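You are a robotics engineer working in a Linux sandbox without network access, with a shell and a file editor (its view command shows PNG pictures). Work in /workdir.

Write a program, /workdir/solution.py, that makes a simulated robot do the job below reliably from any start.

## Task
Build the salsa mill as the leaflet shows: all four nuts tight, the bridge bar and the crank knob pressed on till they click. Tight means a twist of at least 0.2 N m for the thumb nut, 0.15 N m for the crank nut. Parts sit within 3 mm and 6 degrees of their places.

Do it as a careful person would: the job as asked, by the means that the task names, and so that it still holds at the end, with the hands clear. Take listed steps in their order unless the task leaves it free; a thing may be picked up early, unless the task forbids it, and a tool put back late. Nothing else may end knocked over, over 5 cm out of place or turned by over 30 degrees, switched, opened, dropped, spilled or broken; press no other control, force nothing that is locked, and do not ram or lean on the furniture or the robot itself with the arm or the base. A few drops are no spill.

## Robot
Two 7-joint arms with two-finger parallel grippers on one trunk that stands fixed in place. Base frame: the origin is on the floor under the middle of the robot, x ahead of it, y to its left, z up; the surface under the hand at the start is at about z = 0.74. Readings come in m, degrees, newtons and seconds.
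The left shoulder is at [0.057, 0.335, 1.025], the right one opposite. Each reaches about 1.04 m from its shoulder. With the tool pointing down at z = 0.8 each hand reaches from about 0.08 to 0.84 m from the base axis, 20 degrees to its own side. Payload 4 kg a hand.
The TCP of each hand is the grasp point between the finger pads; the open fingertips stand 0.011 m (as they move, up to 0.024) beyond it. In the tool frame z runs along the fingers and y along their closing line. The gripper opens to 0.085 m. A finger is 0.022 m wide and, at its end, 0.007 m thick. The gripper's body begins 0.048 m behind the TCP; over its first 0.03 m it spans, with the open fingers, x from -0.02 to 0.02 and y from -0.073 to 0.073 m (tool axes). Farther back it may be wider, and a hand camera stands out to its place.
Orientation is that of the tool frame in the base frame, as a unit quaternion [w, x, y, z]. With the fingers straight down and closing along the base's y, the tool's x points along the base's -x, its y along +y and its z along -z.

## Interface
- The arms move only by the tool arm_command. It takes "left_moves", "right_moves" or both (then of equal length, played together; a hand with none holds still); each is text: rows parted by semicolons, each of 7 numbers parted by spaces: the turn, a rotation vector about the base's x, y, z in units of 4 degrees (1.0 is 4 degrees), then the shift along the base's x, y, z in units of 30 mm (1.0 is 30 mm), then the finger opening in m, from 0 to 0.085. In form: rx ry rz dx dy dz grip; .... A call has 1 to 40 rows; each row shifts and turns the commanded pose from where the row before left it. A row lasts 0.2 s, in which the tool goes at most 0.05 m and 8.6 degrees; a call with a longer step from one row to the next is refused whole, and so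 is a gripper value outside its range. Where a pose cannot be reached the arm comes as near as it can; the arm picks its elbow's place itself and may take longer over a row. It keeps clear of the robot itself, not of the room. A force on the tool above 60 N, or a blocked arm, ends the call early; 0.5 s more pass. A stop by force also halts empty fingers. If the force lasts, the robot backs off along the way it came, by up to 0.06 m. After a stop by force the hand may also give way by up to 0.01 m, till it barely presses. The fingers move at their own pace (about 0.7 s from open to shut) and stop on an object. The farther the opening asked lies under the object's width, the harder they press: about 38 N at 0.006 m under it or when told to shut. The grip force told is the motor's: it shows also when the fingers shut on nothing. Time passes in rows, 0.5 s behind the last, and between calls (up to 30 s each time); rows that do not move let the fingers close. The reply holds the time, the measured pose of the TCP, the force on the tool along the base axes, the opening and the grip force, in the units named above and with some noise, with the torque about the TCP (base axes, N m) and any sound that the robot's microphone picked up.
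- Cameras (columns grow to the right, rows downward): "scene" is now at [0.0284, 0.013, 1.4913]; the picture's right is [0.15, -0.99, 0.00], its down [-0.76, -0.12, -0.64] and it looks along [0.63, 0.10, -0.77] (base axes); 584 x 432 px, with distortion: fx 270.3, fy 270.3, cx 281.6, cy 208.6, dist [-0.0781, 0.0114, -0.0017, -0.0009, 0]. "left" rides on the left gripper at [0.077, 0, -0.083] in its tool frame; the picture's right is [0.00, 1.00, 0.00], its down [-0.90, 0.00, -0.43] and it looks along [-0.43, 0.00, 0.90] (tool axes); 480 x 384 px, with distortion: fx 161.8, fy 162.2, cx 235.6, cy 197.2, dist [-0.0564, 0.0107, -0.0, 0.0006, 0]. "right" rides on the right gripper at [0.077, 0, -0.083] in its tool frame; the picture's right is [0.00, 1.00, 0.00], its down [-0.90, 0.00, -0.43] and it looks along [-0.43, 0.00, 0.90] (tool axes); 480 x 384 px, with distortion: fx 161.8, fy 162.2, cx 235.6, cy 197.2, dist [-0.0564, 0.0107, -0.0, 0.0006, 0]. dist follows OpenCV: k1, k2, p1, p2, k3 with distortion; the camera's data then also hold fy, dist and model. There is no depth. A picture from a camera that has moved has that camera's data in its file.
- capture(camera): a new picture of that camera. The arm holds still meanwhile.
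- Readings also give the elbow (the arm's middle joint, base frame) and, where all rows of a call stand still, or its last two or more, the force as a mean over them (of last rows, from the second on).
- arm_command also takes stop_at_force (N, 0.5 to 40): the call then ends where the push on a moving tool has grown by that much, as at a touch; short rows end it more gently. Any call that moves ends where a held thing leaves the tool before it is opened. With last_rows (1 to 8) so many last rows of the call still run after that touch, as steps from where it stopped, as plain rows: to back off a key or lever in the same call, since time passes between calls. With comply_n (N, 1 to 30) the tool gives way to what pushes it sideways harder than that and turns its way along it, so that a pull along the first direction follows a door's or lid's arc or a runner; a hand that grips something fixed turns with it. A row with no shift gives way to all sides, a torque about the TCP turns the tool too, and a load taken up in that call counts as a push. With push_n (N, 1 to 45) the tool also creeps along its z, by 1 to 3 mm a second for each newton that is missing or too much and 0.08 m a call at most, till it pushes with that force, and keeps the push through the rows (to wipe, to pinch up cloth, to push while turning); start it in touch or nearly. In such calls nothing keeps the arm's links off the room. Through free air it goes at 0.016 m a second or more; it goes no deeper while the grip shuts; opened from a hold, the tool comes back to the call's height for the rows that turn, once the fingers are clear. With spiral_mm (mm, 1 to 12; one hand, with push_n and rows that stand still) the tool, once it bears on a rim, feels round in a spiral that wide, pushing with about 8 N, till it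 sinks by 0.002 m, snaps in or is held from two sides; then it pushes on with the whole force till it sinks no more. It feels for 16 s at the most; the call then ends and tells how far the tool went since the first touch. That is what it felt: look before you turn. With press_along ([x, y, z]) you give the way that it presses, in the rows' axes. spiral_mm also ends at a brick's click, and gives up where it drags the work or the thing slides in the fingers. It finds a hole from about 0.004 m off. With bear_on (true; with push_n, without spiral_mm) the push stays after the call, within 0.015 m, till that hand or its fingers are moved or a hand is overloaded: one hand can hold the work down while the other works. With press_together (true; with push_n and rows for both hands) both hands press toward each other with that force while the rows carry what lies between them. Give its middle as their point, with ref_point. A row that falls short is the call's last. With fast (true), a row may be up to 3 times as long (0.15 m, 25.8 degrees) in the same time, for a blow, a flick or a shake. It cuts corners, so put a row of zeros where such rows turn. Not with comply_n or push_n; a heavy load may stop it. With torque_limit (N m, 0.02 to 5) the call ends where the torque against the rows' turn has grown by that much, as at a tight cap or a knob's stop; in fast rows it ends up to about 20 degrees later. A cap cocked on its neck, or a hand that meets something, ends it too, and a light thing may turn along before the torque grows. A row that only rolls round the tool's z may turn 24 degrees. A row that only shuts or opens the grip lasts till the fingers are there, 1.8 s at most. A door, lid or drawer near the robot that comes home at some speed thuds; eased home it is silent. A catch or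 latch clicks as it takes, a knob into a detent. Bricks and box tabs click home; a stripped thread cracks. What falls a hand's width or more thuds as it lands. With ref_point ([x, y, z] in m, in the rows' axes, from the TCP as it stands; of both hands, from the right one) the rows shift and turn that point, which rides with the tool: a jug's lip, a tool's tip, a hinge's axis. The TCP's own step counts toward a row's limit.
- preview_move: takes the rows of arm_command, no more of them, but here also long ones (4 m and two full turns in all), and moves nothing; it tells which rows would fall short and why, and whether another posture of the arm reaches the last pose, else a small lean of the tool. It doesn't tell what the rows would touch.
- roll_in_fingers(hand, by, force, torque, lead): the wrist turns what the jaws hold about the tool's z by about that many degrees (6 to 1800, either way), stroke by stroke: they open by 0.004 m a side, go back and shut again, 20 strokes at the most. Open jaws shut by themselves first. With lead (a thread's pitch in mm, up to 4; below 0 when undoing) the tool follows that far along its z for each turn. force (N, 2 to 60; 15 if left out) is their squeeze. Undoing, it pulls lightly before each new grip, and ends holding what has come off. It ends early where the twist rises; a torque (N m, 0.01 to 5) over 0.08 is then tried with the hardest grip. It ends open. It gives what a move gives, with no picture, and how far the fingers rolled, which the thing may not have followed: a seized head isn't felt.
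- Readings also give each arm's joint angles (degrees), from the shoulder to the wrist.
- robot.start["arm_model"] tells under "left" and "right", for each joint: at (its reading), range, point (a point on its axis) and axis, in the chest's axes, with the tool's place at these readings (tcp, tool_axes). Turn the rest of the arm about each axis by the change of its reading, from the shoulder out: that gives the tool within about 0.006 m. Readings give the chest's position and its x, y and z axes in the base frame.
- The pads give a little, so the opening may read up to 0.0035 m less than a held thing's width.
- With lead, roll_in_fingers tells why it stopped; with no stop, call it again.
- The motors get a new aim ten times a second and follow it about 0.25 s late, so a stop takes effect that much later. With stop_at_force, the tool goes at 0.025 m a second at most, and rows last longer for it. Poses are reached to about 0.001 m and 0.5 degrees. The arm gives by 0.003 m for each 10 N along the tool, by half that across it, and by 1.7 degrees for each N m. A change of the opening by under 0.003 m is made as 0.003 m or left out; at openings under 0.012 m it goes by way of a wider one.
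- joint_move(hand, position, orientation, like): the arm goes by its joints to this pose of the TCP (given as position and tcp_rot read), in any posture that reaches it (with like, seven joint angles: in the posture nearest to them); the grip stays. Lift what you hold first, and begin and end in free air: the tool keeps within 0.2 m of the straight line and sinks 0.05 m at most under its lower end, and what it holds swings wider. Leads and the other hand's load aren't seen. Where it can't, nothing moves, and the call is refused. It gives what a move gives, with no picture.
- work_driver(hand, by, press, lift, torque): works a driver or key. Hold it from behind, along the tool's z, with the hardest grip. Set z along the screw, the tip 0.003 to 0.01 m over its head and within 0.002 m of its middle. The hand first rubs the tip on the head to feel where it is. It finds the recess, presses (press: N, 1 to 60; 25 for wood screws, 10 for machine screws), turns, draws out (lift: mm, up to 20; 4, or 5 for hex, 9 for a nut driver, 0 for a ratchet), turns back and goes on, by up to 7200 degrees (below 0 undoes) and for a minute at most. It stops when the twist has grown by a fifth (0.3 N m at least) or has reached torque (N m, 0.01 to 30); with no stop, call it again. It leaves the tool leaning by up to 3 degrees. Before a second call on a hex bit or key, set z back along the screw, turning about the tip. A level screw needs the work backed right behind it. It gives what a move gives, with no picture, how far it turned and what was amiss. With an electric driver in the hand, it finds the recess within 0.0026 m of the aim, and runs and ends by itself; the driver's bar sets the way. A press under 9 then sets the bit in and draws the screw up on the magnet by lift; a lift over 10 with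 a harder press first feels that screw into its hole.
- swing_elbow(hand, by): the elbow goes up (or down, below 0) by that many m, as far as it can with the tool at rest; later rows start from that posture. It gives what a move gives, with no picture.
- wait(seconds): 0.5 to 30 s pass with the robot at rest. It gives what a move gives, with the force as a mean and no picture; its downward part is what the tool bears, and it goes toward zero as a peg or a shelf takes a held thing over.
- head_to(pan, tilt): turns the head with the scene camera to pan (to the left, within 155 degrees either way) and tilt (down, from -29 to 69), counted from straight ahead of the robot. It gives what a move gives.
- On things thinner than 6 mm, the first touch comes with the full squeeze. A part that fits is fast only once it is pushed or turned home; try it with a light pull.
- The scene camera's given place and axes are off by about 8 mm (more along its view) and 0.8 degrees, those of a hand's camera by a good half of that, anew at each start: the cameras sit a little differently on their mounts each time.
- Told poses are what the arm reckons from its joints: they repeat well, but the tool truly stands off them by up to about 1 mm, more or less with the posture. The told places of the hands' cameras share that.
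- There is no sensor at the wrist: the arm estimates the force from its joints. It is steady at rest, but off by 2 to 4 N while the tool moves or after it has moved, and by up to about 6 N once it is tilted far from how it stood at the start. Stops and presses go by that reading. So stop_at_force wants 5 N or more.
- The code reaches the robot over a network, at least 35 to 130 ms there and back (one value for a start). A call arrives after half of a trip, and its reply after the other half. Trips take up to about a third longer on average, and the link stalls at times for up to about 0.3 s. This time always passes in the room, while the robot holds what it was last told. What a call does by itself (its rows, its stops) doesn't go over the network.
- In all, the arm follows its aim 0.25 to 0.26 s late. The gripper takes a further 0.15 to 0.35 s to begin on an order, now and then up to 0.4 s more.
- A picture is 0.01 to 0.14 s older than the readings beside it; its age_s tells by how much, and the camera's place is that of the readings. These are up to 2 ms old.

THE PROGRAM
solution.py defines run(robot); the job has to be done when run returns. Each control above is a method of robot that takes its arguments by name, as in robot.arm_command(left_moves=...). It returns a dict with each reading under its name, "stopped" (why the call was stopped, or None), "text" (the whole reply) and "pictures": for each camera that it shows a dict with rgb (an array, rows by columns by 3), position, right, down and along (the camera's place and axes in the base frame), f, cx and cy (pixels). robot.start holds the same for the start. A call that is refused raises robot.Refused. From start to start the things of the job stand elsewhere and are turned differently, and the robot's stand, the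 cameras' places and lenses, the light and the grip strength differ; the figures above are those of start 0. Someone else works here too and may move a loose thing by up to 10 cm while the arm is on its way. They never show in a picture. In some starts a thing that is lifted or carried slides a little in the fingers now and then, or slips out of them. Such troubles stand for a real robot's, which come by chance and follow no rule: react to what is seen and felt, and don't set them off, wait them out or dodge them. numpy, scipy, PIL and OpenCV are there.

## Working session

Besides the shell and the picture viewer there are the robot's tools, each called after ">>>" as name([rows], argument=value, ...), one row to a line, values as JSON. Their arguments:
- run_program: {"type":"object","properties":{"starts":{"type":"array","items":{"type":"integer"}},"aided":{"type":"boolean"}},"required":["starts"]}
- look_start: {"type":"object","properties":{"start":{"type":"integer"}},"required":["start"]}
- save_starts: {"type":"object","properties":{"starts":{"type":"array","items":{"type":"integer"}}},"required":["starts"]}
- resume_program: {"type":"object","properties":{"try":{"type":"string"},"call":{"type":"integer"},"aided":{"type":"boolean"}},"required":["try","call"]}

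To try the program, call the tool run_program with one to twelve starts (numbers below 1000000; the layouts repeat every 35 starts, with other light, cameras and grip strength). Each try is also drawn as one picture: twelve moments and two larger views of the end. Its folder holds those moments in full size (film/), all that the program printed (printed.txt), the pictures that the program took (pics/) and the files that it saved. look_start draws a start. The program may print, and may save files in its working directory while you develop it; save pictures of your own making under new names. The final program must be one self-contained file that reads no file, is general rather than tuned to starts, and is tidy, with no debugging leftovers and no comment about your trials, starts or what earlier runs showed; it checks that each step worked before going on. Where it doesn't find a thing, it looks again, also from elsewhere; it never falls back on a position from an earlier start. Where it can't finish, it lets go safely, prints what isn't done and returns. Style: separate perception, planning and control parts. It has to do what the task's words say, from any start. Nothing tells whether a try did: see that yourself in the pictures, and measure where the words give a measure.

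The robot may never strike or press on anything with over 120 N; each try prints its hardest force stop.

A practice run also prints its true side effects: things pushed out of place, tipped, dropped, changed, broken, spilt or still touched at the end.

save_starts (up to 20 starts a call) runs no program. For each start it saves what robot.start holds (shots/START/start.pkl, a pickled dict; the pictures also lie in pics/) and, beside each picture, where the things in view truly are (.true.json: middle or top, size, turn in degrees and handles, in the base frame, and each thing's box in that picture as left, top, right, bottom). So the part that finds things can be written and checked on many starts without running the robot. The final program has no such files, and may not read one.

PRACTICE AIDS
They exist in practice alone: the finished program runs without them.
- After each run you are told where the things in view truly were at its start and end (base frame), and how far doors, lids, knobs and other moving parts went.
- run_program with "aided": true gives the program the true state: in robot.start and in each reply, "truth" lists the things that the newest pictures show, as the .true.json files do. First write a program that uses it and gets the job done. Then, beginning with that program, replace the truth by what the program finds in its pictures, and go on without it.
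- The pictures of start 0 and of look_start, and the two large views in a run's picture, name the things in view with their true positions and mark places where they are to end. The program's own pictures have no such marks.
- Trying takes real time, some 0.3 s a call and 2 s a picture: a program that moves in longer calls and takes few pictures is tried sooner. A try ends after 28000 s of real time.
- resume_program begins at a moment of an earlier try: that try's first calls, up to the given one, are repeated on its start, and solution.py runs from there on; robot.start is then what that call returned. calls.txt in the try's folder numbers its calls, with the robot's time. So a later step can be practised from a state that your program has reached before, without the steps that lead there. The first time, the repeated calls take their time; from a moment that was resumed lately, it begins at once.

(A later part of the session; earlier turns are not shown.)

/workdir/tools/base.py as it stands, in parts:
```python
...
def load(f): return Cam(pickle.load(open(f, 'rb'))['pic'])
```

```bash
cd /workdir; for s in 25 27; do echo "== $s"; awk '/by=-250/{f=1} f' runs/029_start$s/trace.txt | grep "push=\|stroke \| roll1 " | sed 's/q=\[[^]]*\]//' | cut -c1-260; done
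```

```text
== 25
#765 t=2273 l roll1 by=-250 lead=-1.0 torq=1 p=(526.5 -1.6 961.8) F=[0.3, 0.7, 0.1] Tz=-0.06 w=41.5  ['fingers rolled: -250.0', 'strokes: 3']
#796 t=2343 l arm_24 push=20 bear=True p=(526.6 -2.1 960.9) F=[-2.5, 2.6, 20.1] Tz=-0.09 w=28.1  
#798 t=2350 l arm_24 push=20 torq=0.27 p=(526.9 -2.2 960.3) F=[-1.2, 3.0, 19.7] Tz=0.12 w=28.1  
== #798 [4393/185] stroke 130 0
#806 t=2368 l arm_24 push=20 bear=True p=(526.6 -2.2 961.6) F=[-4.1, 4.4, 20.3] Tz=-0.07 w=27.1  
#807 t=2374 l arm_24 push=20 torq=0.27 p=(527.0 -1.4 961.2) F=[0.3, 2.2, 2.8] Tz=-0.02 w=27.1  ['stopped in row 20 (left hand): the torque grew by the amount asked; the commanded pose is now the measured one']
== #807 [4533/185] stroke 227 1
#815 t=2390 l arm_24 push=20 bear=True p=(527.0 -2.3 960.1) F=[0.7, 5.2, 18.2] Tz=-0.11 w=27.6  
#816 t=2392 l arm_24 push=20 torq=0.27 p=(526.8 -2.2 959.8) F=[0.3, 2.0, 1.8] Tz=0.02 w=27.1  ['stopped in row 8 (left hand): the torque grew by the amount asked; the commanded pose is now the measured one']
== #816 [4643/185] stroke 239 2
#823 t=2416 l roll1 by=720 lead=1.0 torq=0.27 p=(526.9 -2.5 961.8) F=[0.1, 0.8, 1.2] Tz=-0.08 w=41.5  ['fingers rolled: 53.0', 'strokes: 2', 'stopped: the twist at the wrist rose to the torque asked for']
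#825 t=2430 l roll1 by=720 lead=1.0 torq=0.27 p=(527.4 -2.1 961.0) F=[0.0, 1.0, -0.5] Tz=-0.13 w=41.3  ['fingers rolled: 11.0', 'strokes: 2', 'stopped: the twist at the wrist rose to the torque asked for']
== 27
#804 t=2366 l roll1 by=-250 lead=-1.0 torq=1 p=(551.6 70.1 961.5) F=[0.1, 1.4, 0.9] Tz=0.15 w=41.7  ['fingers rolled: -250.0', 'strokes: 3']
#833 t=2422 l arm_24 push=20 bear=True p=(552.7 69.1 960.4) F=[-3.9, 2.9, 19.3] Tz=0.13 w=27.5  
#835 t=2430 l arm_24 push=20 torq=0.27 p=(553.8 69.0 959.7) F=[-2.0, 5.2, 19.6] Tz=0.15 w=27.5  
== #835 [4637/174] stroke 130 0
#843 t=2448 l arm_24 push=20 bear=True p=(552.6 69.1 960.1) F=[-3.0, 0.9, 20.0] Tz=0.01 w=28.1  
#844 t=2451 l arm_24 push=20 torq=0.27 p=(551.8 70.0 960.1) F=[-1.3, 2.2, 0.7] Tz=0.19 w=28.1  ['stopped in row 9 (left hand): the torque grew by the amount asked; the commanded pose is now the measured one']
== #844 [4750/174] stroke 152 0
#852 t=2465 l arm_24 push=20 bear=True p=(552.1 68.6 960.5) F=[-3.5, 4.4, 21.0] Tz=0.22 w=27.5  
#853 t=2470 l arm_24 push=20 torq=0.27 p=(553.1 69.8 958.3) F=[-0.4, 0.9, 0.6] Tz=-0.14 w=27.2  ['stopped in row 19 (left hand): the torque grew by the amount asked; the commanded pose is now the measured one']
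== #853 [4842/174] stroke 241 1
#861 t=2485 l arm_24 push=20 bear=True p=(552.7 69.0 960.7) F=[-3.4, 2.2, 20.5] Tz=0.21 w=27.2  
#862 t=2487 l arm_24 push=20 torq=0.27 p=(553.1 69.2 960.8) F=[0.1, 0.1, -0.5] Tz=0.09 w=27.2  ['stopped in row 8 (left hand): the torque grew by the amount asked; the commanded pose is now the measured one']
== #862 [4946/175] stroke 248 2
#869 t=2508 l roll1 by=720 lead=1.0 torq=0.27 p=(553.5 69.9 960.8) F=[-0.7, 1.7, 0.5] Tz=0.07 w=41.7  ['fingers rolled: 2.0', 'strokes: 2', 'stopped: the twist at the wrist rose to the torque asked for']
#871 t=2522 l roll1 by=720 lead=1.0 torq=0.27 p=(552.4 70.0 960.9) F=[0.8, -0.6, -0.6] Tz=0.1 w=41.1  ['fingers rolled: 2.0', 'strokes: 2', 'stopped: the twist at the wrist rose to the torque asked for']
#901 t=2601 l roll1 by=-250 lead=-1.0 torq=1 p=(551.3 69.4 961.0) F=[-0.8, 2.1, 0.6] Tz=0.09 w=41.1  ['fingers rolled: -250.0', 'strokes: 3']
#930 t=2657 l arm_24 push=20 bear=True p=(553.0 69.0 959.8) F=[-2.7, 2.6, 20.1] Tz=0.04 w=27.2  
#932 t=2666 l arm_24 push=20 torq=0.27 p=(553.9 69.0 959.1) F=[0.6, 3.4, 20.7] Tz=0.15 w=27.2  
== #932 [5588/182] stroke 130 0
#940 t=2684 l arm_24 push=20 bear=True p=(553.3 69.1 959.9) F=[-1.8, 3.2, 19.7] Tz=0.1 w=28.1  
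#941 t=2689 l arm_24 push=20 torq=0.27 p=(553.9 68.9 958.0) F=[-1.1, 1.7, -0.9] Tz=0.08 w=27.2  ['stopped in row 22 (left hand): the torque grew by the amount asked; the commanded pose is now the measured one']
== #941 [5695/182] stroke 238 1
#949 t=2706 l arm_24 push=20 bear=True p=(553.1 68.9 960.0) F=[-2.4, 3.9, 20.9] Tz=-0.04 w=28.1  
#950 t=2708 l arm_24 push=20 torq=0.27 p=(552.5 69.3 959.9) F=[-1.6, 1.6, 0.6] Tz=0.04 w=28.1  ['stopped in row 8 (left hand): the torque grew by the amount asked; the commanded pose is now the measured one']
== #950 [5826/183] stroke 246 2
#1024 t=2874 r arm_3 push=10 spir=3.0 pres=[0, 0, -1] p=(522.8 -2.1 976.3) F=[-0.3, 0.6, 10.0] Tz=-0.23 w=27.5  ['the right tool went since the first touch: [-0.0016, 0.0, -0.0007]']
```

```bash
cd /workdir; for d in runs/02[3-6]_start*; do if grep -q "X reseat" $d/trace.txt; then echo "-- ${d#runs/}"; awk '/by=720 lead=1.0/{f=1} f' $d/trace.txt | python3 -c "
import sys,re
out=[]
for l in sys.stdin:
    if ' roll1 ' in l:
        r=re.search(r'rolled: (-?[\d.]+)',l).group(1)
        if r!='720.0': out.append('R'+r[:-2]+('T' if 'rose' in l else ''))
    elif '] stroke' in l: out.append('s'+l.split('stroke ')[1].strip().replace(' ','/'))
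    elif 'X gauge' in l: out.append('[G '+' '.join(l.split()[-2:])+']')
    elif 'X reseat' in l: out.append('[after reseat '+' '.join(l.split()[-2:])+']')
print(' '.join(out))
"; fi; done | cut -c1-700
```

```text
-- 023_start11
R133T R11T [G rel8 n-56] R-250 [G rel-6 n175] [after reseat rel0 n55] R0 R0 R134T R2T [G rel0 n-87]
-- 023_start20
R32T [G rel4 n-171] R-250 [G rel-5 n68] [after reseat rel-2 n-92] R98T R2T [G rel-1 n150]
-- 023_start22
R31T [G rel5 n149] R-250 [G rel-5 n41] [after reseat rel-4 n-125] R79T [G rel4 n144] R-250 [G rel-6 n18] [after reseat rel-3 n-150] R72T [G rel5 n139] R-250 [G rel-5 n17] [after reseat rel-1 n-137] R72T [G rel8 n153] R-250 [G rel-5 n28] [after reseat rel-2 n-119] R72T
-- 023_start23
R22T [G rel6 n-9] R-250 [G rel-5 n-125] [after reseat rel0 n76] R79T [G rel5 n-17] R-250 [G rel-5 n-140] [after reseat rel0 n69] R79T [G rel4 n-19] R-250 [G rel-6 n-142] [after reseat rel-1 n64] R111T R2T [G rel8 n-85] R-250 [G rel-2 n40] [after reseat rel0 n4] R1T
-- 023_start46
R21T [G rel4 n110] R-250 [G rel-4 n-13] [after reseat rel186 n63] R0 R0 R0
-- 025_start35
R21T [G rel5 n-129] R-250 [G rel-5 n109] [after reseat rel-1 n-122] R144T R2T [G rel0 n94]
-- 025_start39
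R22T [G rel7 n17] R-250 [G rel-5 n-109] [after reseat rel-2 n17] R11T [G rel8 n17] R-250 [G rel-5 n-108] [after reseat rel-2 n18] R11T [G rel8 n17] R-250 [G rel-5 n-109] [after reseat rel-2 n21] R11T [G rel8 n17] R-250 [G rel-5 n-109] [after reseat rel-1 n142] R124T R2T
-- 025_start40
R22T [G rel6 n-36] R-250 [G rel-1 n-120] [after reseat rel0 n-19] R12T [G rel8 n-20] R-250 [G rel-6 n-141] [after reseat rel6 n-19] R2T [G rel8 n-21] R-250 [G rel0 n-120] [after reseat rel-3 n-4] R34T [G rel8 n-20] R-250 [G rel-5 n-149] [after reseat rel-4 n-20] R12T
-- 025_start42
R22T [G rel5 n138] R-250 [G rel-5 n14] [after reseat rel2 n151] R12T [G rel10 n150] R-250 [G rel-5 n24] [after reseat rel3 n152] R12T [G rel8 n150] R-250 [G rel-5 n24] [after reseat rel-4 n145] R128T R2T [G rel-1 n3]
-- 025_start43
R22T [G rel6 n-125] R-250 [G rel1 n118] [after reseat rel0 n-92] R157T R1T [G rel5 n100] R-250 [G rel-7 n-25] [after reseat rel-1 n-122] R126T R2T [G rel1 n102]
-- 025_start50
R21T [G rel7 n-88] R-250 [G rel-5 n148] [after reseat rel0 n-73] R152T R2T [G rel2 n140]
-- 025_start59
R41T [G rel5 n96] R-250 [G rel-6 n-28] [after reseat rel2 n112] R99T R2T [G rel5 n15]
-- 026_start116
R9T [G rel3 n88] R-50 R-200 [G rel-5 n-33] s130/0 s45/1 s65/2 s18/3 [after reseat rel-3 n70] R134T R1T [G rel-3 n-67] R0T R-1T R-1T R-50 R-200 [G rel-7 n-180] s89/1 s2/2 [after reseat rel0 n86] R134T R1T [G rel1 n-72]
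-- 026_start47
R18T [G rel1 n24] R-50 R-200 [G rel-5 n-94] s12/1 s19/2 [after reseat rel-3 n-124] R197T R11T [G rel1 n22] R-50 R-200 [G rel-5 n-98] s89/1 s13/2 [after reseat rel0 n153] R113T R17T [G rel1 n23]
-- 026_start51
R12T [G rel7 n146] R-50 R-200 [G rel-5 n22] s130/0 s11/1 s110/2 s3/3 [after reseat rel2 n149] R9T [G rel10 n148] R-50 R-200 [G rel-5 n20] s79/1 s130/0 s55/1 s12/2 [after reseat rel2 n146] R8T [G rel10 n147] R-50 R-200 [G rel-5 n18] s130/0 s102/1 s14/2 [after reseat rel1 n148] R12T [G rel11 n148] R-50 R-200 [G rel-5 n19] s116/1 s130/0 s12/1 s17/2 [after reseat rel4 n148] R9T [G rel10 n148] R-50 R-200 [G rel-5 n21] s130/0 s19/1 s15/2 [after reseat rel-1 n-131] R71T
-- 026_start53
R32T [G rel5 n-77] R-50 R-200 [G rel-5 n161] s130/0 s82/1 s26/2 s3/3 [after reseat rel-3 n-71] R128T R2T [G rel-2 n136] R-2T R-2T R-2T R-2T R-50 R-200 [G rel-6 n-9] s35/1 s13/2 [after reseat rel-2 n-58] R152T R2T [G rel2 n152]
-- 026_start54
R21T [G rel0 n129] R-50 R-200 [G rel-6 n8] s130/0 s119/1 s3/2 [after reseat rel0 n134] R9T [G rel8 n132] R-50 R-200 [G rel-5 n7] s130/0 s108/1 s37/2 s9/3 [after reseat rel3 n133] R2T [G rel9 n135] R-50 R-200 [G rel-5 n9] s130/0 s126/1 s7/2 [after reseat rel-1 n133] R11T [G rel8 n133] R-50 R-200 [G rel4 n17] s130/0 s101/1 s27/2 s4/3 [after reseat rel6 n133] R2T [G rel10 n132] R-2T R-50 R-200 [G rel4 n31] s130/0 s130/0 s23/1 s10/2 [after reseat rel-3 n123] R2T
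-- 026_start55
R31T [G rel7 n144] R-50 R-200 [G rel-5 n18] s130/0 s110/1 s81/2 s21/3 [after reseat rel0 n65] R37T [G rel0 n17] R-2T R-2T R-2T R-2T R-2T R-17T R-200 [G rel0 n103] s11/1 s4/2 [after reseat rel0 n96] R17T [G rel0 n74]
-- 026_start74
R32T [G rel6 n6] R-50 R-200 [G rel-5 n-118] s48/1 s36/2 s51/3 s54/4 s24/5 [after reseat rel-5 n53] R43T [G rel-2 n17] R-50 R-200 [G rel-5 n-87] s47/1 s27/2 s30/3 s25/4 [after reseat rel-4 n149] R148T R2T [G rel7 n-18] R-2T R-50 R-200 [G rel-6 n-139] s46/1 s19/2 [after reseat rel-4 n154] R141T R12T [G rel1 n-11]
-- 026_start75
R19T [G rel1 n161] R-50 R-200 [G rel-6 n42] s129/0 s106/1 s45/2 s33/3 s4/4 [after reseat rel-3 n97] R2T [G rel-3 n84] R-2T R0 R-50 R-200 [G rel-6 n-27] s130/0 s48/1 s12/2 [after reseat rel-3 n151] R126T R2T [G rel-3 n9]
-- 026_start77
R21T [G rel6 n140] R-50 R-200 [G rel-5 n15] s55/1 s63/2 s103/3 s16/4 [after reseat rel-4 n148] R12T [G rel-3 n136] R-50 R-200 [G rel-6 n18] s77/1 s46/2 s102/3 s35/4 s35/5 s8/6 [after reseat rel2 n105] R2T [G rel2 n104]
```

```bash
cd /workdir; cat tools/x_stair.py; for s in 116 53 55 75 54; do echo "== $s"; awk '/by=720 lead=1.0/{f=1} f' runs/026_start$s/trace.txt | grep " roll1 \|X gauge" | python3 -c "
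import sys,re
o=[]
for l in sys.stdin:
    if 'X gauge' in l: o.append('['+' '.join(l.split()[-4:])+']'); continue
    r=re.search(r'rolled: (-?[\d.]+)',l).group(1)
    if r=='720.0': continue
    o.append(f\"{re.search(r'torq=([0-9.]+)',l).group(1)}:{r[:-2]}{'T' if 'rose' in l else ''}\")
print(' '.join(o))"; done; cat runs/028_start55/solution.py | tail -50; head -3 runs/028_start55/calls.txt; wc -l runs/028_start55/calls.txt; python3 - <<'E'
import pickle,glob
q=pickle.load(open(sorted(glob.glob('/workdir/runs/026_start55/v/*.pkl'))[-1],'rb'))
print([t for t in q['truth'] if t['name'] in('crank nut','crank arm')])
E
```

```text
def _fc3(self, crank, nut):
    def slacken():
        with self.hands.at_nut(nut, nut.pose.p[2], crank) as (arm, tool, _):
            out = []
            for t in (0.12, 0.17, 0.23, 0.30, 0.40, 0.55):
                rolled, why = arm.twist(-50, CRANK_THREAD.pitch, t); out.append((t, rolled))
                arm.feel(tool)
                if abs(rolled) > 45: break
            note('X stair', out)
            return arm.twist(-200, CRANK_THREAD.pitch, 1)
    def skew():
        return self.persist("see how the crank sits", lambda: self.hands.gauge_crank(crank), 3)
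    self.tighten(nut, CRANK_THREAD, crank)
    for i in range(5):
        if abs(skew()) < 4.8 and i > 1:
            break
        self.persist("slacken the crank nut", slacken, 4)
        self.tighten(nut, CRANK_THREAD, crank, skew())
Job.fasten_crank = _fc3
== 116
0.26:9T [c16 r13 rel3 n88] 0.12:-50 1:-200 [c19 r24 rel-5 n-33] 0.26:134T 0.26:1T [c16 r19 rel-3 n-67] 0.12:0T 0.17:-1T 0.23:-1T 0.3:-50 1:-200 [c17 r24 rel-7 n-180] 0.26:134T 0.26:1T [c25 r24 rel1 n-72]
== 53
0.26:32T [c-5 r-10 rel5 n-77] 0.12:-50 1:-200 [c-5 r0 rel-5 n161] 0.26:128T 0.26:2T [c-3 r-1 rel-2 n136] 0.12:-2T 0.17:-2T 0.23:-2T 0.3:-2T 0.4:-50 1:-200 [c3 r9 rel-6 n-9] 0.26:152T 0.26:2T [c2 r0 rel2 n152]
== 55
0.26:31T [c-3 r-10 rel7 n144] 0.12:-50 1:-200 [c-1 r4 rel-5 n18] 0.26:37T [c2 r2 rel0 n17] 0.12:-2T 0.17:-2T 0.23:-2T 0.3:-2T 0.4:-2T 0.55:-17T 1:-200 [c7 r7 rel0 n103] 0.26:17T [c6 r6 rel0 n74]
== 75
0.26:19T [c-5 r-6 rel1 n161] 0.12:-50 1:-200 [c-4 r2 rel-6 n42] 0.26:2T [c-9 r-6 rel-3 n84] 0.12:-2T 0.17:0 0.23:-50 1:-200 [c-8 r-2 rel-6 n-27] 0.26:126T 0.26:2T [c-10 r-7 rel-3 n9]
== 54
0.26:21T [c-6 r-6 rel0 n129] 0.12:-50 1:-200 [c-4 r2 rel-6 n8] 0.26:9T [c-9 r-17 rel8 n132] 0.12:-50 1:-200 [c-6 r-1 rel-5 n7] 0.26:2T [c-10 r-19 rel9 n135] 0.12:-50 1:-200 [c-8 r-3 rel-5 n9] 0.26:11T [c-16 r-24 rel8 n133] 0.12:-50 1:-200 [c-16 r-20 rel4 n17] 0.26:2T [c-20 r-30 rel10 n132] 0.12:-2T 0.17:-50 1:-200 [c-20 r-24 rel4 n31] 0.26:2T
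import numpy as np
from scipy.spatial.transform import Rotation
def run(robot):
    s = robot.start
    crank = s['t'] > 1500
    hand = 'right' if crank else 'left'
    name = 'crank nut' if crank else 'thumb nut'
    lead = 1.0 if crank else 1.25
    st = {'r': s}
    def yaw():
        w, x, y, z = st['r'][hand + '_tcp_rot']; R = Rotation.from_quat([x, y, z, w]).as_matrix()
        return np.degrees(np.arctan2(R[1, 0], R[0, 0]))
    def truth():
        T = robot.capture(camera=hand)['truth']; p = np.array(st['r'][hand + '_position'])
        n = min((t for t in T if t['name'] == name), key=lambda t: np.linalg.norm(np.array(t['centre']) - p))
        o = {t['name']: t['yaw'] for t in T}
        return f"n{n['yaw']:.0f}" + (f" r{o.get('paddle rotor')} c{o.get('crank arm')}" if crank else f" b{o.get('mill base')}")
    def cmd(rows, **k):
        st['r'] = robot.arm_command(**{hand + '_moves': '; '.join(rows)}, **k); return st['r']
    def heard(): return ' '.join(l for l in st['r']['text'].splitlines() if l.startswith('heard'))
    def tz():
        return np.mean([robot.wait(seconds=0.5)[hand + '_torque'][2] for _ in range(4)])
    def steps(step, count, limit):
        cmd(['0 0 0 0 0 0 0']); t0, y0 = tz(), yaw(); out = []
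        for i in range(count):
            cmd([f'0 0 {step / 4} 0 0 0 0', '0 0 0 0 0 0 0']); h = heard(); t = tz() - t0
            out.append(f"{(yaw() - y0 + 180) % 360 - 180:.0f}:{t:.2f} {truth()} {h}")
            if abs(t) > limit: break
        print('steps', step, ' | '.join(out))
        cmd(['0 0 0 0 0 0 0.04']); print('  open', truth())
        cmd([f'0 0 {-step / 4} 0 0 0 0.04'] * (i + 1))
    def roll(by, torque):
        st['r'] = r = robot.roll_in_fingers(hand=hand, by=by, lead=np.copysign(lead, by), torque=torque)
        print('roll', by, torque, r.get('fingers rolled'), r['stopped'], heard(), truth())
    print('start', truth())
    def down():
        for t in (0.26, 0.26, 0.26, 0.35, 0.35, 0.45, 0.45):
            roll(360, t)
    down()
    for t in (0.1, 0.15, 0.2, 0.3, 0.4, 0.6):
        roll(-40, t)
        if abs(st['r'].get('fingers rolled', 0)) > 35: break
    roll(-150, 1)
    down()
    for t in (0.55, 0.7, 1.0):
        roll(200, t)
1 6.4 s arm_command
2 12.8 s arm_command
3 20.3 s joint_move
846 runs/028_start55/calls.txt
[{'name': 'crank arm', 'centre': [0.55, 0.12, 0.936], 'size': [0.086, 0.022, 0.032], 'yaw': 96.0, 'tilt': 1, 'foot_top_z': [0.92, 0.953]}, {'name': 'crank nut', 'centre': [0.553, 0.089, 0.939], 'size': [0.028, 0.028, 0.016], 'yaw': 170.0, 'tilt': 1, 'foot_top_z': [0.93, 0.947]}]
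```

```bash
cd /workdir; ls; wc -l src/*.py; cat tools/mk.sh; cat src/q_skills.py
```

```text
__pycache__
build_src.py
exp.py
pics
runs
shots
solution.py
src
src_backup_a
src_backup_b
src_backup_c
src_backup_d
src_backup_e
src_backup_f
src_backup_g
start0
tools
view
   132 src/a_geometry.py
   192 src/b_shapes.py
   122 src/c_models.py
   174 src/d_view.py
    54 src/e_calibrate.py
   153 src/f_layers.py
   266 src/g_search.py
   264 src/h_scene.py
    81 src/k_reach.py
    86 src/l_room.py
    86 src/m_grasps.py
   359 src/n_plan.py
   155 src/p_arm.py
   345 src/q_skills.py
   231 src/r_job.py
  2700 total
#!/bin/bash
# mk.sh          -> final build;   mk.sh dev [extras] -> with tracing
cd /workdir
if [ "$1" == dev ]; then shift; cat src/*.py tools/devx.py "$@" > solution.py; else cat src/*.py | grep -v '#DEV$' > solution.py; fi
python3 -m py_compile solution.py && echo built


# ======================================================================================
# Control: skills
# ======================================================================================

# Poses for a view of one half of the table: x, y, z, yaw, lean ahead, lean outward.
SURVEY = [(0.45, 0.45, 0.97, 65, 0, 0), (0.62, 0.45, 0.97, 130, 10, 10), (0.68, 0.28, 0.97, 175, 25, 0),
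          (0.55, 0.48, 0.96, 245, 5, 20), (0.40, 0.25, 0.96, 290, -10, 5), (0.55, 0.05, 0.94, 270, 10, -15),
          (0.66, 0.03, 0.95, 180, 30, -10), (0.56, 0.12, 0.94, 100, 5, 0), (0.44, 0.0, 0.95, 40, 0, -15)]
MOST_PRESS = 52
NUT_OPENING = 0.038
SLACKENING = 250  # degrees that a nut is undone by to free what lies under it


class Skills:
    """What the hands can do. One arm works at a time while the other waits at its side."""

    def __init__(self, link, scene):
        self.link, self.scene = link, scene
        self.arms = [Arm(link, "left"), Arm(link, "right")]
        self.planner = Planner(scene, self.arms)

    # ---- getting about ----

    def other(self, arm):
        return self.arms[arm is self.arms[0]]

    def use(self, arm):
        self.park(self.other(arm))
        if arm.is_wound_up and not arm.load:
            self.park(arm)

    def park(self, arm):
        home = Pose([0.45, 0.56 * arm.side, 1.05], tool_rotation(180 * arm.side))
        if not arm.is_at(home, 0.05, 180):
            self.travel(arm, home)
        if arm.is_wound_up:
            arm.unwind(home)

    def travel(self, arm, target, opening=None):
        """Lifts the hand, takes it over all things and lets it down to a pose; near things it goes by touch."""
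        opening = arm.asked if opening is None else opening
        for _ in range(3):
            way = self.planner.path(arm, target, opening)
            rise = way[0].p[2] - arm.pose.p[2]
            if rise > 0.012 and not arm.feel(arm.pose.raised(min(rise, 0.05)), force=20):
                continue
            arm.asked = opening
            drop = way[-1].p[2] - target.p[2]
            if not arm.move(*way, target.raised(min(drop, 0.05) if drop > 0.012 else 0)):
                self.regain_posture(arm, way[-1])
            elif drop > 0.012 and not arm.feel(target, force=15):
                break
            if arm.is_at(target, 0.008):
                return
        raise Setback(f"the {arm.name} hand did not get to where it was sent")

    def regain_posture(self, arm, target):
        """Gets an arm that fell short on its way over to the target by its joints, well above all things."""
        note("regain", arm.name, arm.is_at(target, 0.03, 15))  #DEV
        if not arm.is_at(target, 0.03, 15):
            high = min(max(self.planner.room().tops[:160].max() + 0.07, arm.pose.p[2]), 1.08)
            arm.move(arm.pose.raised(high - arm.pose.p[2]))
            arm.unwind(target.raised(max(high - target.p[2], 0)))

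    def close_in(self, arm, tool):
        """Advances the open hand along its axis to a pose, by touch."""
        for back in (0.02, 0.008, 0):
            if not arm.feel(backed_off(tool, back)) and not arm.is_at(backed_off(tool, back), 2.5 * MM):
                self.withdraw(arm)
                raise Setback(f"something is in the {arm.name} hand's way")

    def withdraw(self, arm, opening=None):
        if opening is not None:
            arm.grip(opening)
        arm.feel(backed_off(arm.pose), force=20)

    # ---- looking ----

    def survey(self, arm):
        """Views of the half of the table on an arm's side."""
        self.use(arm)
        room, views = self.planner.room(), []
        for x, y, z, yaw, ahead, outward in SURVEY:
            lean = lean_toward(X_AXIS, ahead) + lean_toward(Y_AXIS * arm.side, outward)
            tool = Pose([x, 0.05 + y * arm.side, z], tool_rotation(yaw * arm.side, lean))
            tool = tool.raised(max(room.lift_needed(tool, arm.body(FULL_OPENING)), 0))
            if arm.reach.posture(tool)[0] < arm.reach.longest:
                self.travel(arm, tool, FULL_OPENING)
                views.append(arm.look())
        return views

    def look_at(self, point, distance, count=2, arm=None, **choices):
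        arm = arm or self.planner.nearest_arm(point)
        self.use(arm)
        views = []
        for tool in self.planner.viewpoints(arm, point, distance, count, **choices):
            self.travel(arm, tool, None if arm.load else FULL_OPENING)
            views.append(arm.look())
        if not views:
            raise Setback("no hand can get a view of the place")
        return views

    # ---- taking and setting down ----

    def take_hold(self, plan):
        """Looks once more from just short of the grasp, closes in and shuts the fingers."""
        arm, thing, grasp = plan.arm, plan.thing, plan.grasp
        self.travel(arm, backed_off(plan.start @ grasp.tool), plan.opening)
        self.scene.shift(thing, plan.start)
        thing.misses += 1
        if not self.scene.is_still_there(thing, arm.look()):
            raise Setback(f"the {thing.kind.name} is no longer where it was")
        self.planner.failed.append(plan)
        self.close_in(arm, thing.pose @ grasp.tool)
        arm.grip(0)
        if not max(grasp.width - 4.5 * MM, MM) < arm.opening < grasp.width + (2.2 if plan.seat.host else 4) * MM:
            self.withdraw(arm, max(plan.opening, arm.opening + 4 * MM))
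            raise Setback(f"the fingers did not close on the {thing.kind.name} as planned")
        self.planner.failed.remove(plan)
        thing.misses = 0

    def pick(self, plan):
        arm, thing = plan.arm, plan.thing
        self.take_hold(plan)
        arm.load = Load(thing, arm.pose, plan.grasp)
        if not arm.feel(arm.pose.raised(PICK_LIFT), force=20):
            self.planner.failed.append(plan)
            arm.feel(plan.start @ plan.grasp.tool)
            self.withdraw(arm, plan.opening)
            raise Setback(f"the {thing.kind.name} does not come away freely")
        arm.load.measure(arm.look(), self.scene.besides(thing))

    def hover(self, arm, seat):
        """Brings a load over its seat and looks at both; returns the pose that the load is to have."""
        load, room = arm.load, self.planner.room(arm.load.thing)
        for _ in range(4):
            ways = itertools.chain(*(self.planner.transfers(load.thing, seat, squeeze, room, (arm, load.grasp))
                                     for squeeze in SQUEEZES))
            plan = next(ways, None)
            if plan is None:
                raise Setback(f"the {load.thing.kind.name} cannot be set down the way it lies in the fingers")
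            self.travel(arm, plan.key_poses()[3])
            view = arm.look()
            if not load.measure(view, self.scene.besides(load.thing)) and seat.host:
                continue
            if seat.host and not self.scene.follow_seat(seat.host, [view]):
                self.find_mill(arm)
                continue
            goal = seat.goal(plan.offset)
            if arm.is_at((goal @ load.grasp.tool).raised(seat.engage + HOVER), 0.01, 6):
                return goal
        raise Setback(f"the {load.thing.kind.name} does not keep still in the fingers")

    def lower(self, arm, seat, goal):
        """Lets a load down onto its seat by touch; tells whether it went deep enough."""
        load, tool = arm.load, goal @ arm.load.grasp.tool
        for height in (0.011, 0.004):
            arm.feel(tool.raised(seat.engage + height))
        arm.feel(tool.raised(seat.engage + 2 * MM), tool.raised(-2.5 * MM), force=10, step=4 * MM)
        note("lowered", mm(arm.pose.p - tool.p, 1))  #DEV
        if not seat.host or arm.pose.p[2] - tool.p[2] <= seat.slack:
            return True
        arm.search_hole(3 * MM)
        note("spiral", mm(arm.pose.p - tool.p, 1))  #DEV
        load.measure(arm.look(), self.scene.besides(load.thing))
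        return load.thing.pose.p[2] - goal.p[2] <= seat.slack and angle_between(load.thing.pose.axis, goal.axis) < 15

    def set_down(self, arm, seat):
        thing = arm.load.thing
        for _ in range(3):
            clicks = self.link.clicks
            goal = self.hover(arm, seat)
            if self.lower(arm, seat, goal):
                self.withdraw(arm, release_opening(arm.opening))
                thing.pose, thing.clicked = goal, self.link.clicks > clicks
                return
            self.look_over(seat.host, arm=arm)
        raise Setback(f"the {thing.kind.name} does not go onto its seat")

    def carry_out(self, plans):
        """Makes the first of these moves that the robot itself finds to be within its reach."""
        for plan in itertools.islice(plans, 12):
            self.use(plan.arm)
            note("plan", plan.thing.kind.name, plan.arm.name, "seat" if plan.seat.host else "aside", round(plan.cost, 1), "lean", [round(angle_between(p.axis, -UP)) for p in plan.key_poses()[1::3]], "open", mm(plan.opening))  #DEV
            if plan.arm.can_follow(plan.key_poses()):
                self.pick(plan)
                self.set_down(plan.arm, plan.seat)
                self.planner.put_aside += [] if plan.seat.host else [plan.thing]
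                return
            self.planner.failed.append(plan)
        raise Setback("no grasp is within reach")

    def empty_hands(self):
        """Puts whatever the hands hold on free ground."""
        for arm in self.arms:
            if arm.load:
                self.set_down(arm, self.planner.seat_for_load(arm))

    def find_mill(self, arm=None):
        if not self.scene.find_mill(self.look_at(self.scene.base.pose.p + UP * 0.04, 0.14, 3, arm)):
            raise Setback("the base is not to be seen")

    def look_over(self, part, distance=0.08, **choices):
        """Takes a fresh look at a part of the mill; returns the views."""
        for _ in range(2):
            views = self.look_at(part.pose.apply(UP * part.kind.shape.cloud[:, 2].max()), distance, **choices)
            if self.scene.follow_seat(part, views):
                return views
            self.find_mill(choices.get("arm"))
        raise Setback(f"the {part.kind.name} is not to be seen on the mill")

    # ---- work on the mill ----

    def drag(self, base, shift):
        """Slides the base over the table by the rod that leads the way."""
        seat = Seat(None, [base.pose.shifted(shift)])
        ways = self.planner.transfers(base, seat)
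        plan = next((way for way in ways if base.pose.R @ way.grasp.pinched @ unit(shift) > 0.035), None)
        if plan is None:
            raise Setback("no rod of the base is within reach")
        self.use(plan.arm)
        note("drag", plan.arm.name, round(plan.cost, 1), mm(shift))  #DEV
        self.take_hold(plan)
        rod, goal = plan.grasp.pinched, dragged(base.pose, plan.grasp.pinched, shift)
        if plan.arm.feel(plan.arm.pose.shifted(goal.apply(rod) - base.pose.apply(rod)), force=25):
            self.scene.shift(base, goal)
        self.withdraw(plan.arm, 0.03)

    def upright_hand(self, point, opening, own, arms=None, yaws=None):
        """Brings a hand upright over a point; returns its arm and the pose that has its fingertips there."""
        for _, arm, tool in self.planner.upright_tools(point, opening, own, arms, yaws)[:6]:
            self.use(arm)
            if arm.can_follow([backed_off(tool), tool]):
                self.travel(arm, backed_off(tool), opening)
                return arm, tool
        raise Setback(f"no hand can reach the {own.kind.name} from above")

    def press(self, thing, spot):
        """Presses on a spot of a thing with the shut fingertips, ever harder till it clicks."""
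        arm, tool = self.upright_hand(thing.pose.apply(np.array(spot) * MM), 0, thing)
        clicks = self.link.clicks
        arm.feel(tool.raised(0.015))
        unloaded = arm.force[2]
        arm.feel(tool.raised(-6 * MM), force=10, step=3 * MM)
        for _ in range(20):
            if self.link.clicks > clicks or arm.force[2] - unloaded > MOST_PRESS or arm.pose.p[2] < tool.p[2] - 0.01:
                break
            arm.move(arm.pose.raised(-1.5 * MM))
        thing.clicked = self.link.clicks > clicks
        arm.move(arm.pose.raised(0.05), step=0.015)

    def swing_crank(self, crank, yaw):
        """Turns the crank some way toward a yaw by closing the fingers loosely round its knob, or its bare pin."""
        handle = self.scene.carried_by(crank)[-1]
        height, width = (34, 29) if handle.kind is KNOB else (20, 9)
        goal = upright(crank.pose.p, crank.pose.yaw + np.clip(wrap(yaw - crank.pose.yaw), -12, 12))
        point = goal.apply(np.array([64, 0, height]) * MM)
        arm, tool = self.upright_hand(point, 0.07, handle, yaws=(goal.yaw, goal.yaw + 180))
        self.close_in(arm, tool)
        arm.grip(width * MM)
        self.scene.shift(crank, crank.pose.turned(turn(UP, goal.yaw - crank.pose.yaw)))
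        self.withdraw(arm, 0.05)

    def draw(self, bar, crank, shift):
        """Takes the bar by the half that the crank leaves free and moves it a little way sideways."""
        point = bar.pose.p - heading(bar.pose.yaw) * np.copysign(0.04, bar.pose.R[:, 0] @ crank.pose.R[:, 0])
        arm, tool = self.upright_hand(point + UP * 2.5 * MM, 0.036, bar, yaws=(bar.pose.yaw, bar.pose.yaw + 180))
        self.close_in(arm, tool)
        arm.grip(0)
        arm.feel(arm.pose.shifted(shift), force=10)
        self.scene.shift(bar.host, bar.host.pose.shifted(shift))
        self.withdraw(arm, 0.036)

    @contextlib.contextmanager
    def at_nut(self, nut, level, crank):
        """Has a hand open round a nut that goes down to a level; the other hand keeps a crank under it from turning.

        Yields the nut's arm with its pose, and the other arm.
        """
        holder, hold = self.planner.crank_holds(crank.pose)[0][1:] if crank else (None, None)
        point = np.r_[nut.pose.p[:2], level + 7 * MM]
        arm, tool = self.upright_hand(point, NUT_OPENING, nut, holder and [self.other(holder)])
        if not self.scene.follow_seat(nut.host, [arm.look()]):
            self.look_over(nut, arm=arm)
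            raise Setback("the mill has moved")
        tool = tool.shifted((nut.pose.p - point) * [1, 1, 0])
        try:
            if holder:
                self.travel(holder, backed_off(hold, 0.05), 0.035)
                self.close_in(holder, hold)
                holder.grip(0.01)
            self.close_in(arm, tool)
            yield arm, tool, holder
        finally:
            self.withdraw(arm, NUT_OPENING)
            if holder and holder.is_at(hold, 0.03, 20):
                self.withdraw(holder, 0.035)

    def gauge_crank(self, crank):
        """Looks under the crank from both sides; returns how far it is turned against the square of its shaft."""
        sides = crank.pose.yaw + np.array([75, 90, 105, 255, 270, 285])
        return self.scene.skew(crank, self.look_over(crank.host, 0.05, yaws=sides))

    def reseat_crank(self, arm, holder, angle):
        """Turns the crank on its square and tightens the slack nut on it; tells whether that is tight.

        The hand bears on the nut meanwhile, so that friction keeps the shaft from turning along.
        """
        tool, turned, stops = arm.pose, 0, 0
        wound_back = tool.turned(turn(UP, 65))
        for stroke in range(8):
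            arm.move(wound_back.raised(0.02))
            self.close_in(arm, wound_back)
            arm.grip(0)
            arm.roll_bearing(0, 20, bear_on=True)
            if stroke == 0:
                holder.move(holder.pose.turned(turn(UP, angle), arm.pose.p))
            ran_freely = arm.roll_bearing(-130, 20, torque_limit=CRANK_THREAD.torque)
            turned += turn_between(arm.pose, wound_back)
            stops += not ran_freely and turned > 0.86 * SLACKENING
            note("stroke", round(turned), stops)  #DEV
            arm.grip(NUT_OPENING)
            arm.move(arm.pose.raised(0.04))  # in one row: a push leaves the arm's aim lower than the hand
            if stops == 2:
                break
        arm.move(tool.raised(0.02))
        self.close_in(arm, tool)
        return stops == 2

    def screw_down(self, arm, tool, thread):
        """Turns the nut at this pose of the hand till it has stopped twice, and nips it up; tells if it is tight."""
        stops = 0
        for _ in range(8):
            rolled, reason = arm.twist(720, thread.pitch, thread.torque)
            stops = stops + 1 if "rose to the torque" in reason else 0
            if "nothing" in reason:
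                break
            if stops > 1 and rolled < 90:
                for torque in thread.nips:
                    arm.twist(180, thread.pitch, torque)
                return True
            arm.feel(tool)
        return False
```

```bash
cd /workdir; cat src/r_job.py; grep -n "Thread" -A12 src/c_models.py | head -80
```

```text
# ======================================================================================
# The job
# ======================================================================================

class GiveUp(Exception):
    """A step cannot be finished."""


class Job:
    """The steps of the leaflet. Each is checked, and tried again from a fresh look if it did not work."""

    def __init__(self, robot):
        self.link, self.scene = Link(robot), Scene()
        self.hands = Skills(self.link, self.scene)
        self.planner = self.hands.planner
        self.last_seen = {}

    def persist(self, what, attempt, tries=10):
        """Repeats an attempt till it returns something."""
        for _ in range(tries):
            try:
                self.hands.empty_hands()
                result = attempt()
                if result:
                    return result
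            except Setback as setback:
                if str(setback) != getattr(self, "said", None):  #DEV
                    self.said = str(setback)  #DEV
                    print(f"{what}: {setback}.")  #DEV
                note("SETBACK", setback)  #DEV
                if isinstance(setback, Dropped):
                    self.lose(setback.thing)
        raise GiveUp(what)

    # ---- knowing where things are ----

    def take_stock(self):
        """Surveys the table; the things found at first serve to calibrate the cameras for a second search."""
        left, right = map(self.hands.survey, self.hands.arms)
        for arm, views in zip(self.hands.arms, (left, right)):
            arm.camera.mount, arm.camera.grey = calibrate_mount(views), table_grey(views)
        self.scene.take_stock(left + right)
        for views in (left, right):
            sharpen_mount(views, self.scene.things)
        self.scene.take_stock(left + right)
        return self.scene.of(BASE)

    def lose(self, thing, mistaken=False):
        """Forgets a thing; where it was seen by mistake, it is not taken to be again while another place will do."""
        self.scene.things.remove(thing)
        self.scene.ruled_out += [thing] * mistaken
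        self.last_seen[thing.kind] = thing.middle

    def hunt(self, kind):
        """Looks for a missing part: where it was last seen, be that on the mill, and then all over the table."""
        found = []
        if kind in self.last_seen:
            place = np.r_[self.last_seen.pop(kind)[:2], BOARD_Z + 0.02]
            known = self.scene.besides(self.scene.base) + [part for part in self.scene.of(kind) if part.host]
            search = self.scene.search_near(self.hands.look_at(place, 0.17, 3), place, 0.19, known)
            found = search.find(kind, highest=self.scene.top_near(place))
        if not found:
            views = [view for arm in self.hands.arms for view in self.hands.survey(arm)]
            found = Search(views, self.scene.low, self.scene.high, self.scene.things, self.scene.ruled_out).find(kind)
        if not found:
            self.scene.ruled_out.clear()
            raise Setback(f"no {kind.name} is to be seen")
        self.scene.things += found

    def inspect(self, thing, seat=None):
        """Takes a close look at a loose thing, and at the mill if that is near; loses it if it is gone."""
        views = self.hands.look_at(thing.middle, 0.05 + 0.35 * thing.kind.shape.radius)
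        if seat and seat.is_near(thing):
            if not self.scene.follow_seat(seat.host, views):
                self.hands.find_mill()
                raise Setback("the mill has moved")
            if self.scene.sits_at(thing, seat.nearest_goal(thing), views):
                return
        if thing.misses > 2 or not self.scene.confirm(thing, views):
            self.lose(thing, mistaken=True)
            raise Setback(f"the {thing.kind.name} is not where it was")
        self.scene.refresh_neighbours(thing, views)

    # ---- steps ----

    def bring_base_near(self):
        """Makes one move toward having the base within easy reach; returns it once it is."""
        self.hands.find_mill()
        base = self.scene.base
        site = self.planner.mill_site(base)
        way = np.linspace(base.pose.p, base.pose.p if site is None else site, 8)
        if norm(way[-1] - way[0]) < 0.012:
            self.planner.keep_clear = [base.pose.p]
            return base
        self.planner.keep_clear = list(way)
        for thing in self.scene.loose():
            gap = min(norm((thing.cloud - point)[:, :2], axis=1).min() for point in way[1:])
            on_table = thing.cloud[:, 2].min() < BOARD_Z - 5 * MM
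            if gap < (0.112 if on_table else 0.102) and any(self.planner.ways_aside(thing)):
                self.inspect(thing)
                self.hands.carry_out(self.planner.ways_aside(thing))
                return None
        self.hands.drag(base, unit(site - way[0]) * min(norm(site - way[0]), 0.07))
        return None

    def install(self, kind, seat):
        """Brings a part of this kind onto a seat, and sees it sit there."""
        def attempt():
            if not self.scene.loose(kind):
                self.hunt(kind)
            thing = min(self.scene.loose(kind), key=lambda thing: norm(thing.pose.p - seat.nearest_goal(thing).p))
            self.inspect(thing, seat)
            goal = seat.nearest_goal(thing)
            note("inspected", kind.name, mm(thing.pose.p), "off", mm(thing.pose.p - goal.p, 1), round(thing.pose.tilt, 1), round(misplacement(thing, goal), 2))  #DEV
            if misplacement(thing, goal) <= 1:
                self.scene.build_in(thing, seat.host, goal)
                return thing
            self.hands.carry_out(self.planner.next_moves(thing, seat))
            return None
        return self.persist(f"put the {kind.name} in its place", attempt, 16)

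    def tighten(self, nut, thread, crank=None, skew=None, gently=False):
        """Screws a nut down and sees it sit there; a crank under it is held, and first turned back by its skew.

        gently: if that leaves the nut tight, it is not rolled in the fingers as well, which may turn the shaft.
        """
        offset = Pose([*nut.host.pose.local(nut.pose.p)[:2], thread.seated])
        skews = [] if skew is None else [skew]

        def attempt():
            if crank:
                self.point_crank(crank, 25)
            with self.hands.at_nut(nut, nut.host.pose.p[2] + thread.seated, crank) as (arm, tool, holder):
                reseated = skews and self.hands.reseat_crank(arm, holder, -skews.pop())
                tight = reseated and gently or self.hands.screw_down(arm, tool, thread)
            views = self.hands.look_over(nut, 0.042, arm=arm)
            return self.scene.nut_is_down(nut, nut.host.pose @ offset, views) and tight
        self.persist(f"tighten the {nut.kind.name}", attempt, 6)

    def point_crank(self, crank, within):
        """Swings the crank till it points along the ring, as on the leaflet, to within an angle."""
        ring = self.scene.of(RING)[0]
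        for _ in range(16):
            if abs(wrap(crank.pose.yaw - ring.pose.yaw)) < within:
                break
            self.hands.swing_crank(crank, ring.pose.yaw)
            self.hands.look_over(crank)

    def fasten_crank(self, crank, nut):
        """Tightens the crank nut; slackens it and starts anew while that leaves the crank askew on its square."""
        def slacken():
            with self.hands.at_nut(nut, nut.pose.p[2], crank) as (arm, _, _):
                return arm.twist(-SLACKENING, CRANK_THREAD.pitch, 1)

        def skew():
            return self.persist("see how the crank sits", lambda: self.hands.gauge_crank(crank), 3)

        self.tighten(nut, CRANK_THREAD, crank)
        for gently in (False, True, True):
            if abs(skew()) < 4.8:
                break
            self.persist("slacken the crank nut", slacken, 4)
            self.tighten(nut, CRANK_THREAD, crank, skew(), gently)

    def click_on(self, kind, seat, spots):
        thing, spots = self.install(kind, seat), itertools.cycle(spots)

        def attempt():
            if not thing.clicked:
                self.hands.press(thing, next(spots))
            return thing.clicked
        self.persist(f"press the {kind.name} on till it clicks", attempt, 4)
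        return thing

    def straighten(self, ring, bar, crank):
        """Takes up the play: sets the hopper in the middle and the crank along the ring, as on the leaflet."""
        leeway = (1 + 0.15 * i for i in itertools.count())

        def attempt():
            stray, slack = self.scene.stray(bar.host, self.hands.look_over(crank)), next(leeway)
            note("crank yaw", round(wrap(crank.pose.yaw - ring.pose.yaw), 1), "stray", mm(stray, 1))  #DEV
            if norm(stray) > 1.4 * MM * slack:
                self.hands.draw(bar, crank, -stray)
            elif abs(wrap(crank.pose.yaw - ring.pose.yaw)) > 2 * slack:
                self.hands.swing_crank(crank, ring.pose.yaw)
            else:
                return True
            return False
        self.persist("set the hopper and the crank straight", attempt, 8)

    def build(self):
        self.persist("find the base", self.take_stock, 2)
        base = self.persist("bring the base within reach", self.bring_base_near, 16)
        self.install(BOWL, seat_on(base, 20, 4, 3))
        for rod in RODS:
            self.install(LEG, seat_on(base, 20, 128, 40, rod))
        ring = self.install(RING, seat_on(base, 120, 28, 15, yaws=self.planner.ring_yaws(base)))
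        for rod in RODS:
            self.tighten(self.install(THUMB_NUT, seat_on(base, 135.5, 12.5, 8, rod)), THUMB_THREAD)
        hopper = self.install(HOPPER, seat_on(ring, -12, 20, 2.5, yaws=(0, 180)))
        sieve = self.install(SIEVE, seat_on(hopper, 4, 16, 8))
        along = hopper.pose.yaw - sieve.pose.yaw
        rotor = self.install(ROTOR, seat_on(sieve, 3, 23, 15, yaws=(along, along + 180)))
        self.install(SPRING, seat_on(rotor, 30, 56, 30))
        bar = self.click_on(BAR, seat_on(hopper, 60, 33, 3, yaws=(0, 180)), [(30, 0, 8), (-30, 0, 8)])
        ahead = 180 * round(wrap(ring.pose.yaw - rotor.pose.yaw) / 180)
        crank = self.install(CRANK, seat_on(rotor, 66, 20, 4, yaws=[ahead]))
        self.fasten_crank(crank, self.install(CRANK_NUT, seat_on(rotor, 82, 5, 3.5)))
        self.click_on(KNOB, seat_on(crank, 8, 24, 14, (64, 0)), [(0, 0, 44)])
        self.straighten(ring, bar, crank)

    def clear_away(self):
        """Puts down what the hands hold and takes them well clear of the work."""
        for step in (self.hands.empty_hands, *(functools.partial(self.hands.park, arm) for arm in self.hands.arms)):
            try:
                step()
            except Setback as setback:
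                print(f"While clearing away: {setback}.")


def run(robot):
    job = Job(robot)
    try:
        job.build()
        print("The salsa mill is built.")
    except GiveUp as step:
        print(f"Not done: could not {step}; the leaflet's later steps are left undone.")
    finally:
        job.clear_away()
84:Thread = collections.namedtuple("Thread", "seated pitch torque nips")
85:THUMB_THREAD, CRANK_THREAD = Thread(128 * MM, 1.25 * MM, 0.35, [0.45]), Thread(76 * MM, 1.0 * MM, 0.27, [])
86-
87-LEAFLET = Kind("leaflet", "white", Shape([Box((77, 0, 131), (4, 424, 302), turn(Y_AXIS, 30))], step=8), period=360)
88-BOARDS = {
89-    RING: Kind("ring's board", "wood", board_shape((51, -57), [
90-        *[pin(3, -12, 6, (x, -191)) for x in (-75, -15, 45)], *[pin(3, -12, 18, (175, y)) for y in (-41, 19, 79)],
91-        *[Box(63 * heading(angle) - 6 * UP, (15, 15, 12)) for angle in (30, 150, 270)]]), period=360),
92-    BAR: Kind("bar's board", "wood", board_shape((60, 144), [
93-        pin(5, -12, 6, (46, 60)), pin(7, -12, 6, (161, 125)), pin(3, -12, 6, (180, 280)), pin(3, -12, 6, (180, 220)),
94-        *[Box((x, 0, -6), (12, 34, 12)) for x in (-47, 47, 135, 175)]]), period=360),
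95-}
96-STORED_AT = {BASE: TABLE_Z, LEG: BOARD_Z, RING: BOARD_Z + 0.012, BAR: BOARD_Z + 0.012, CRANK: BOARD_Z + 0.012}
97-STORED_BESIDE = {RING: {LEG: [(175, y, -12) for y in (-41, 19, 79)]}, BAR: {CRANK: [(122, 0, 0)]}}
```

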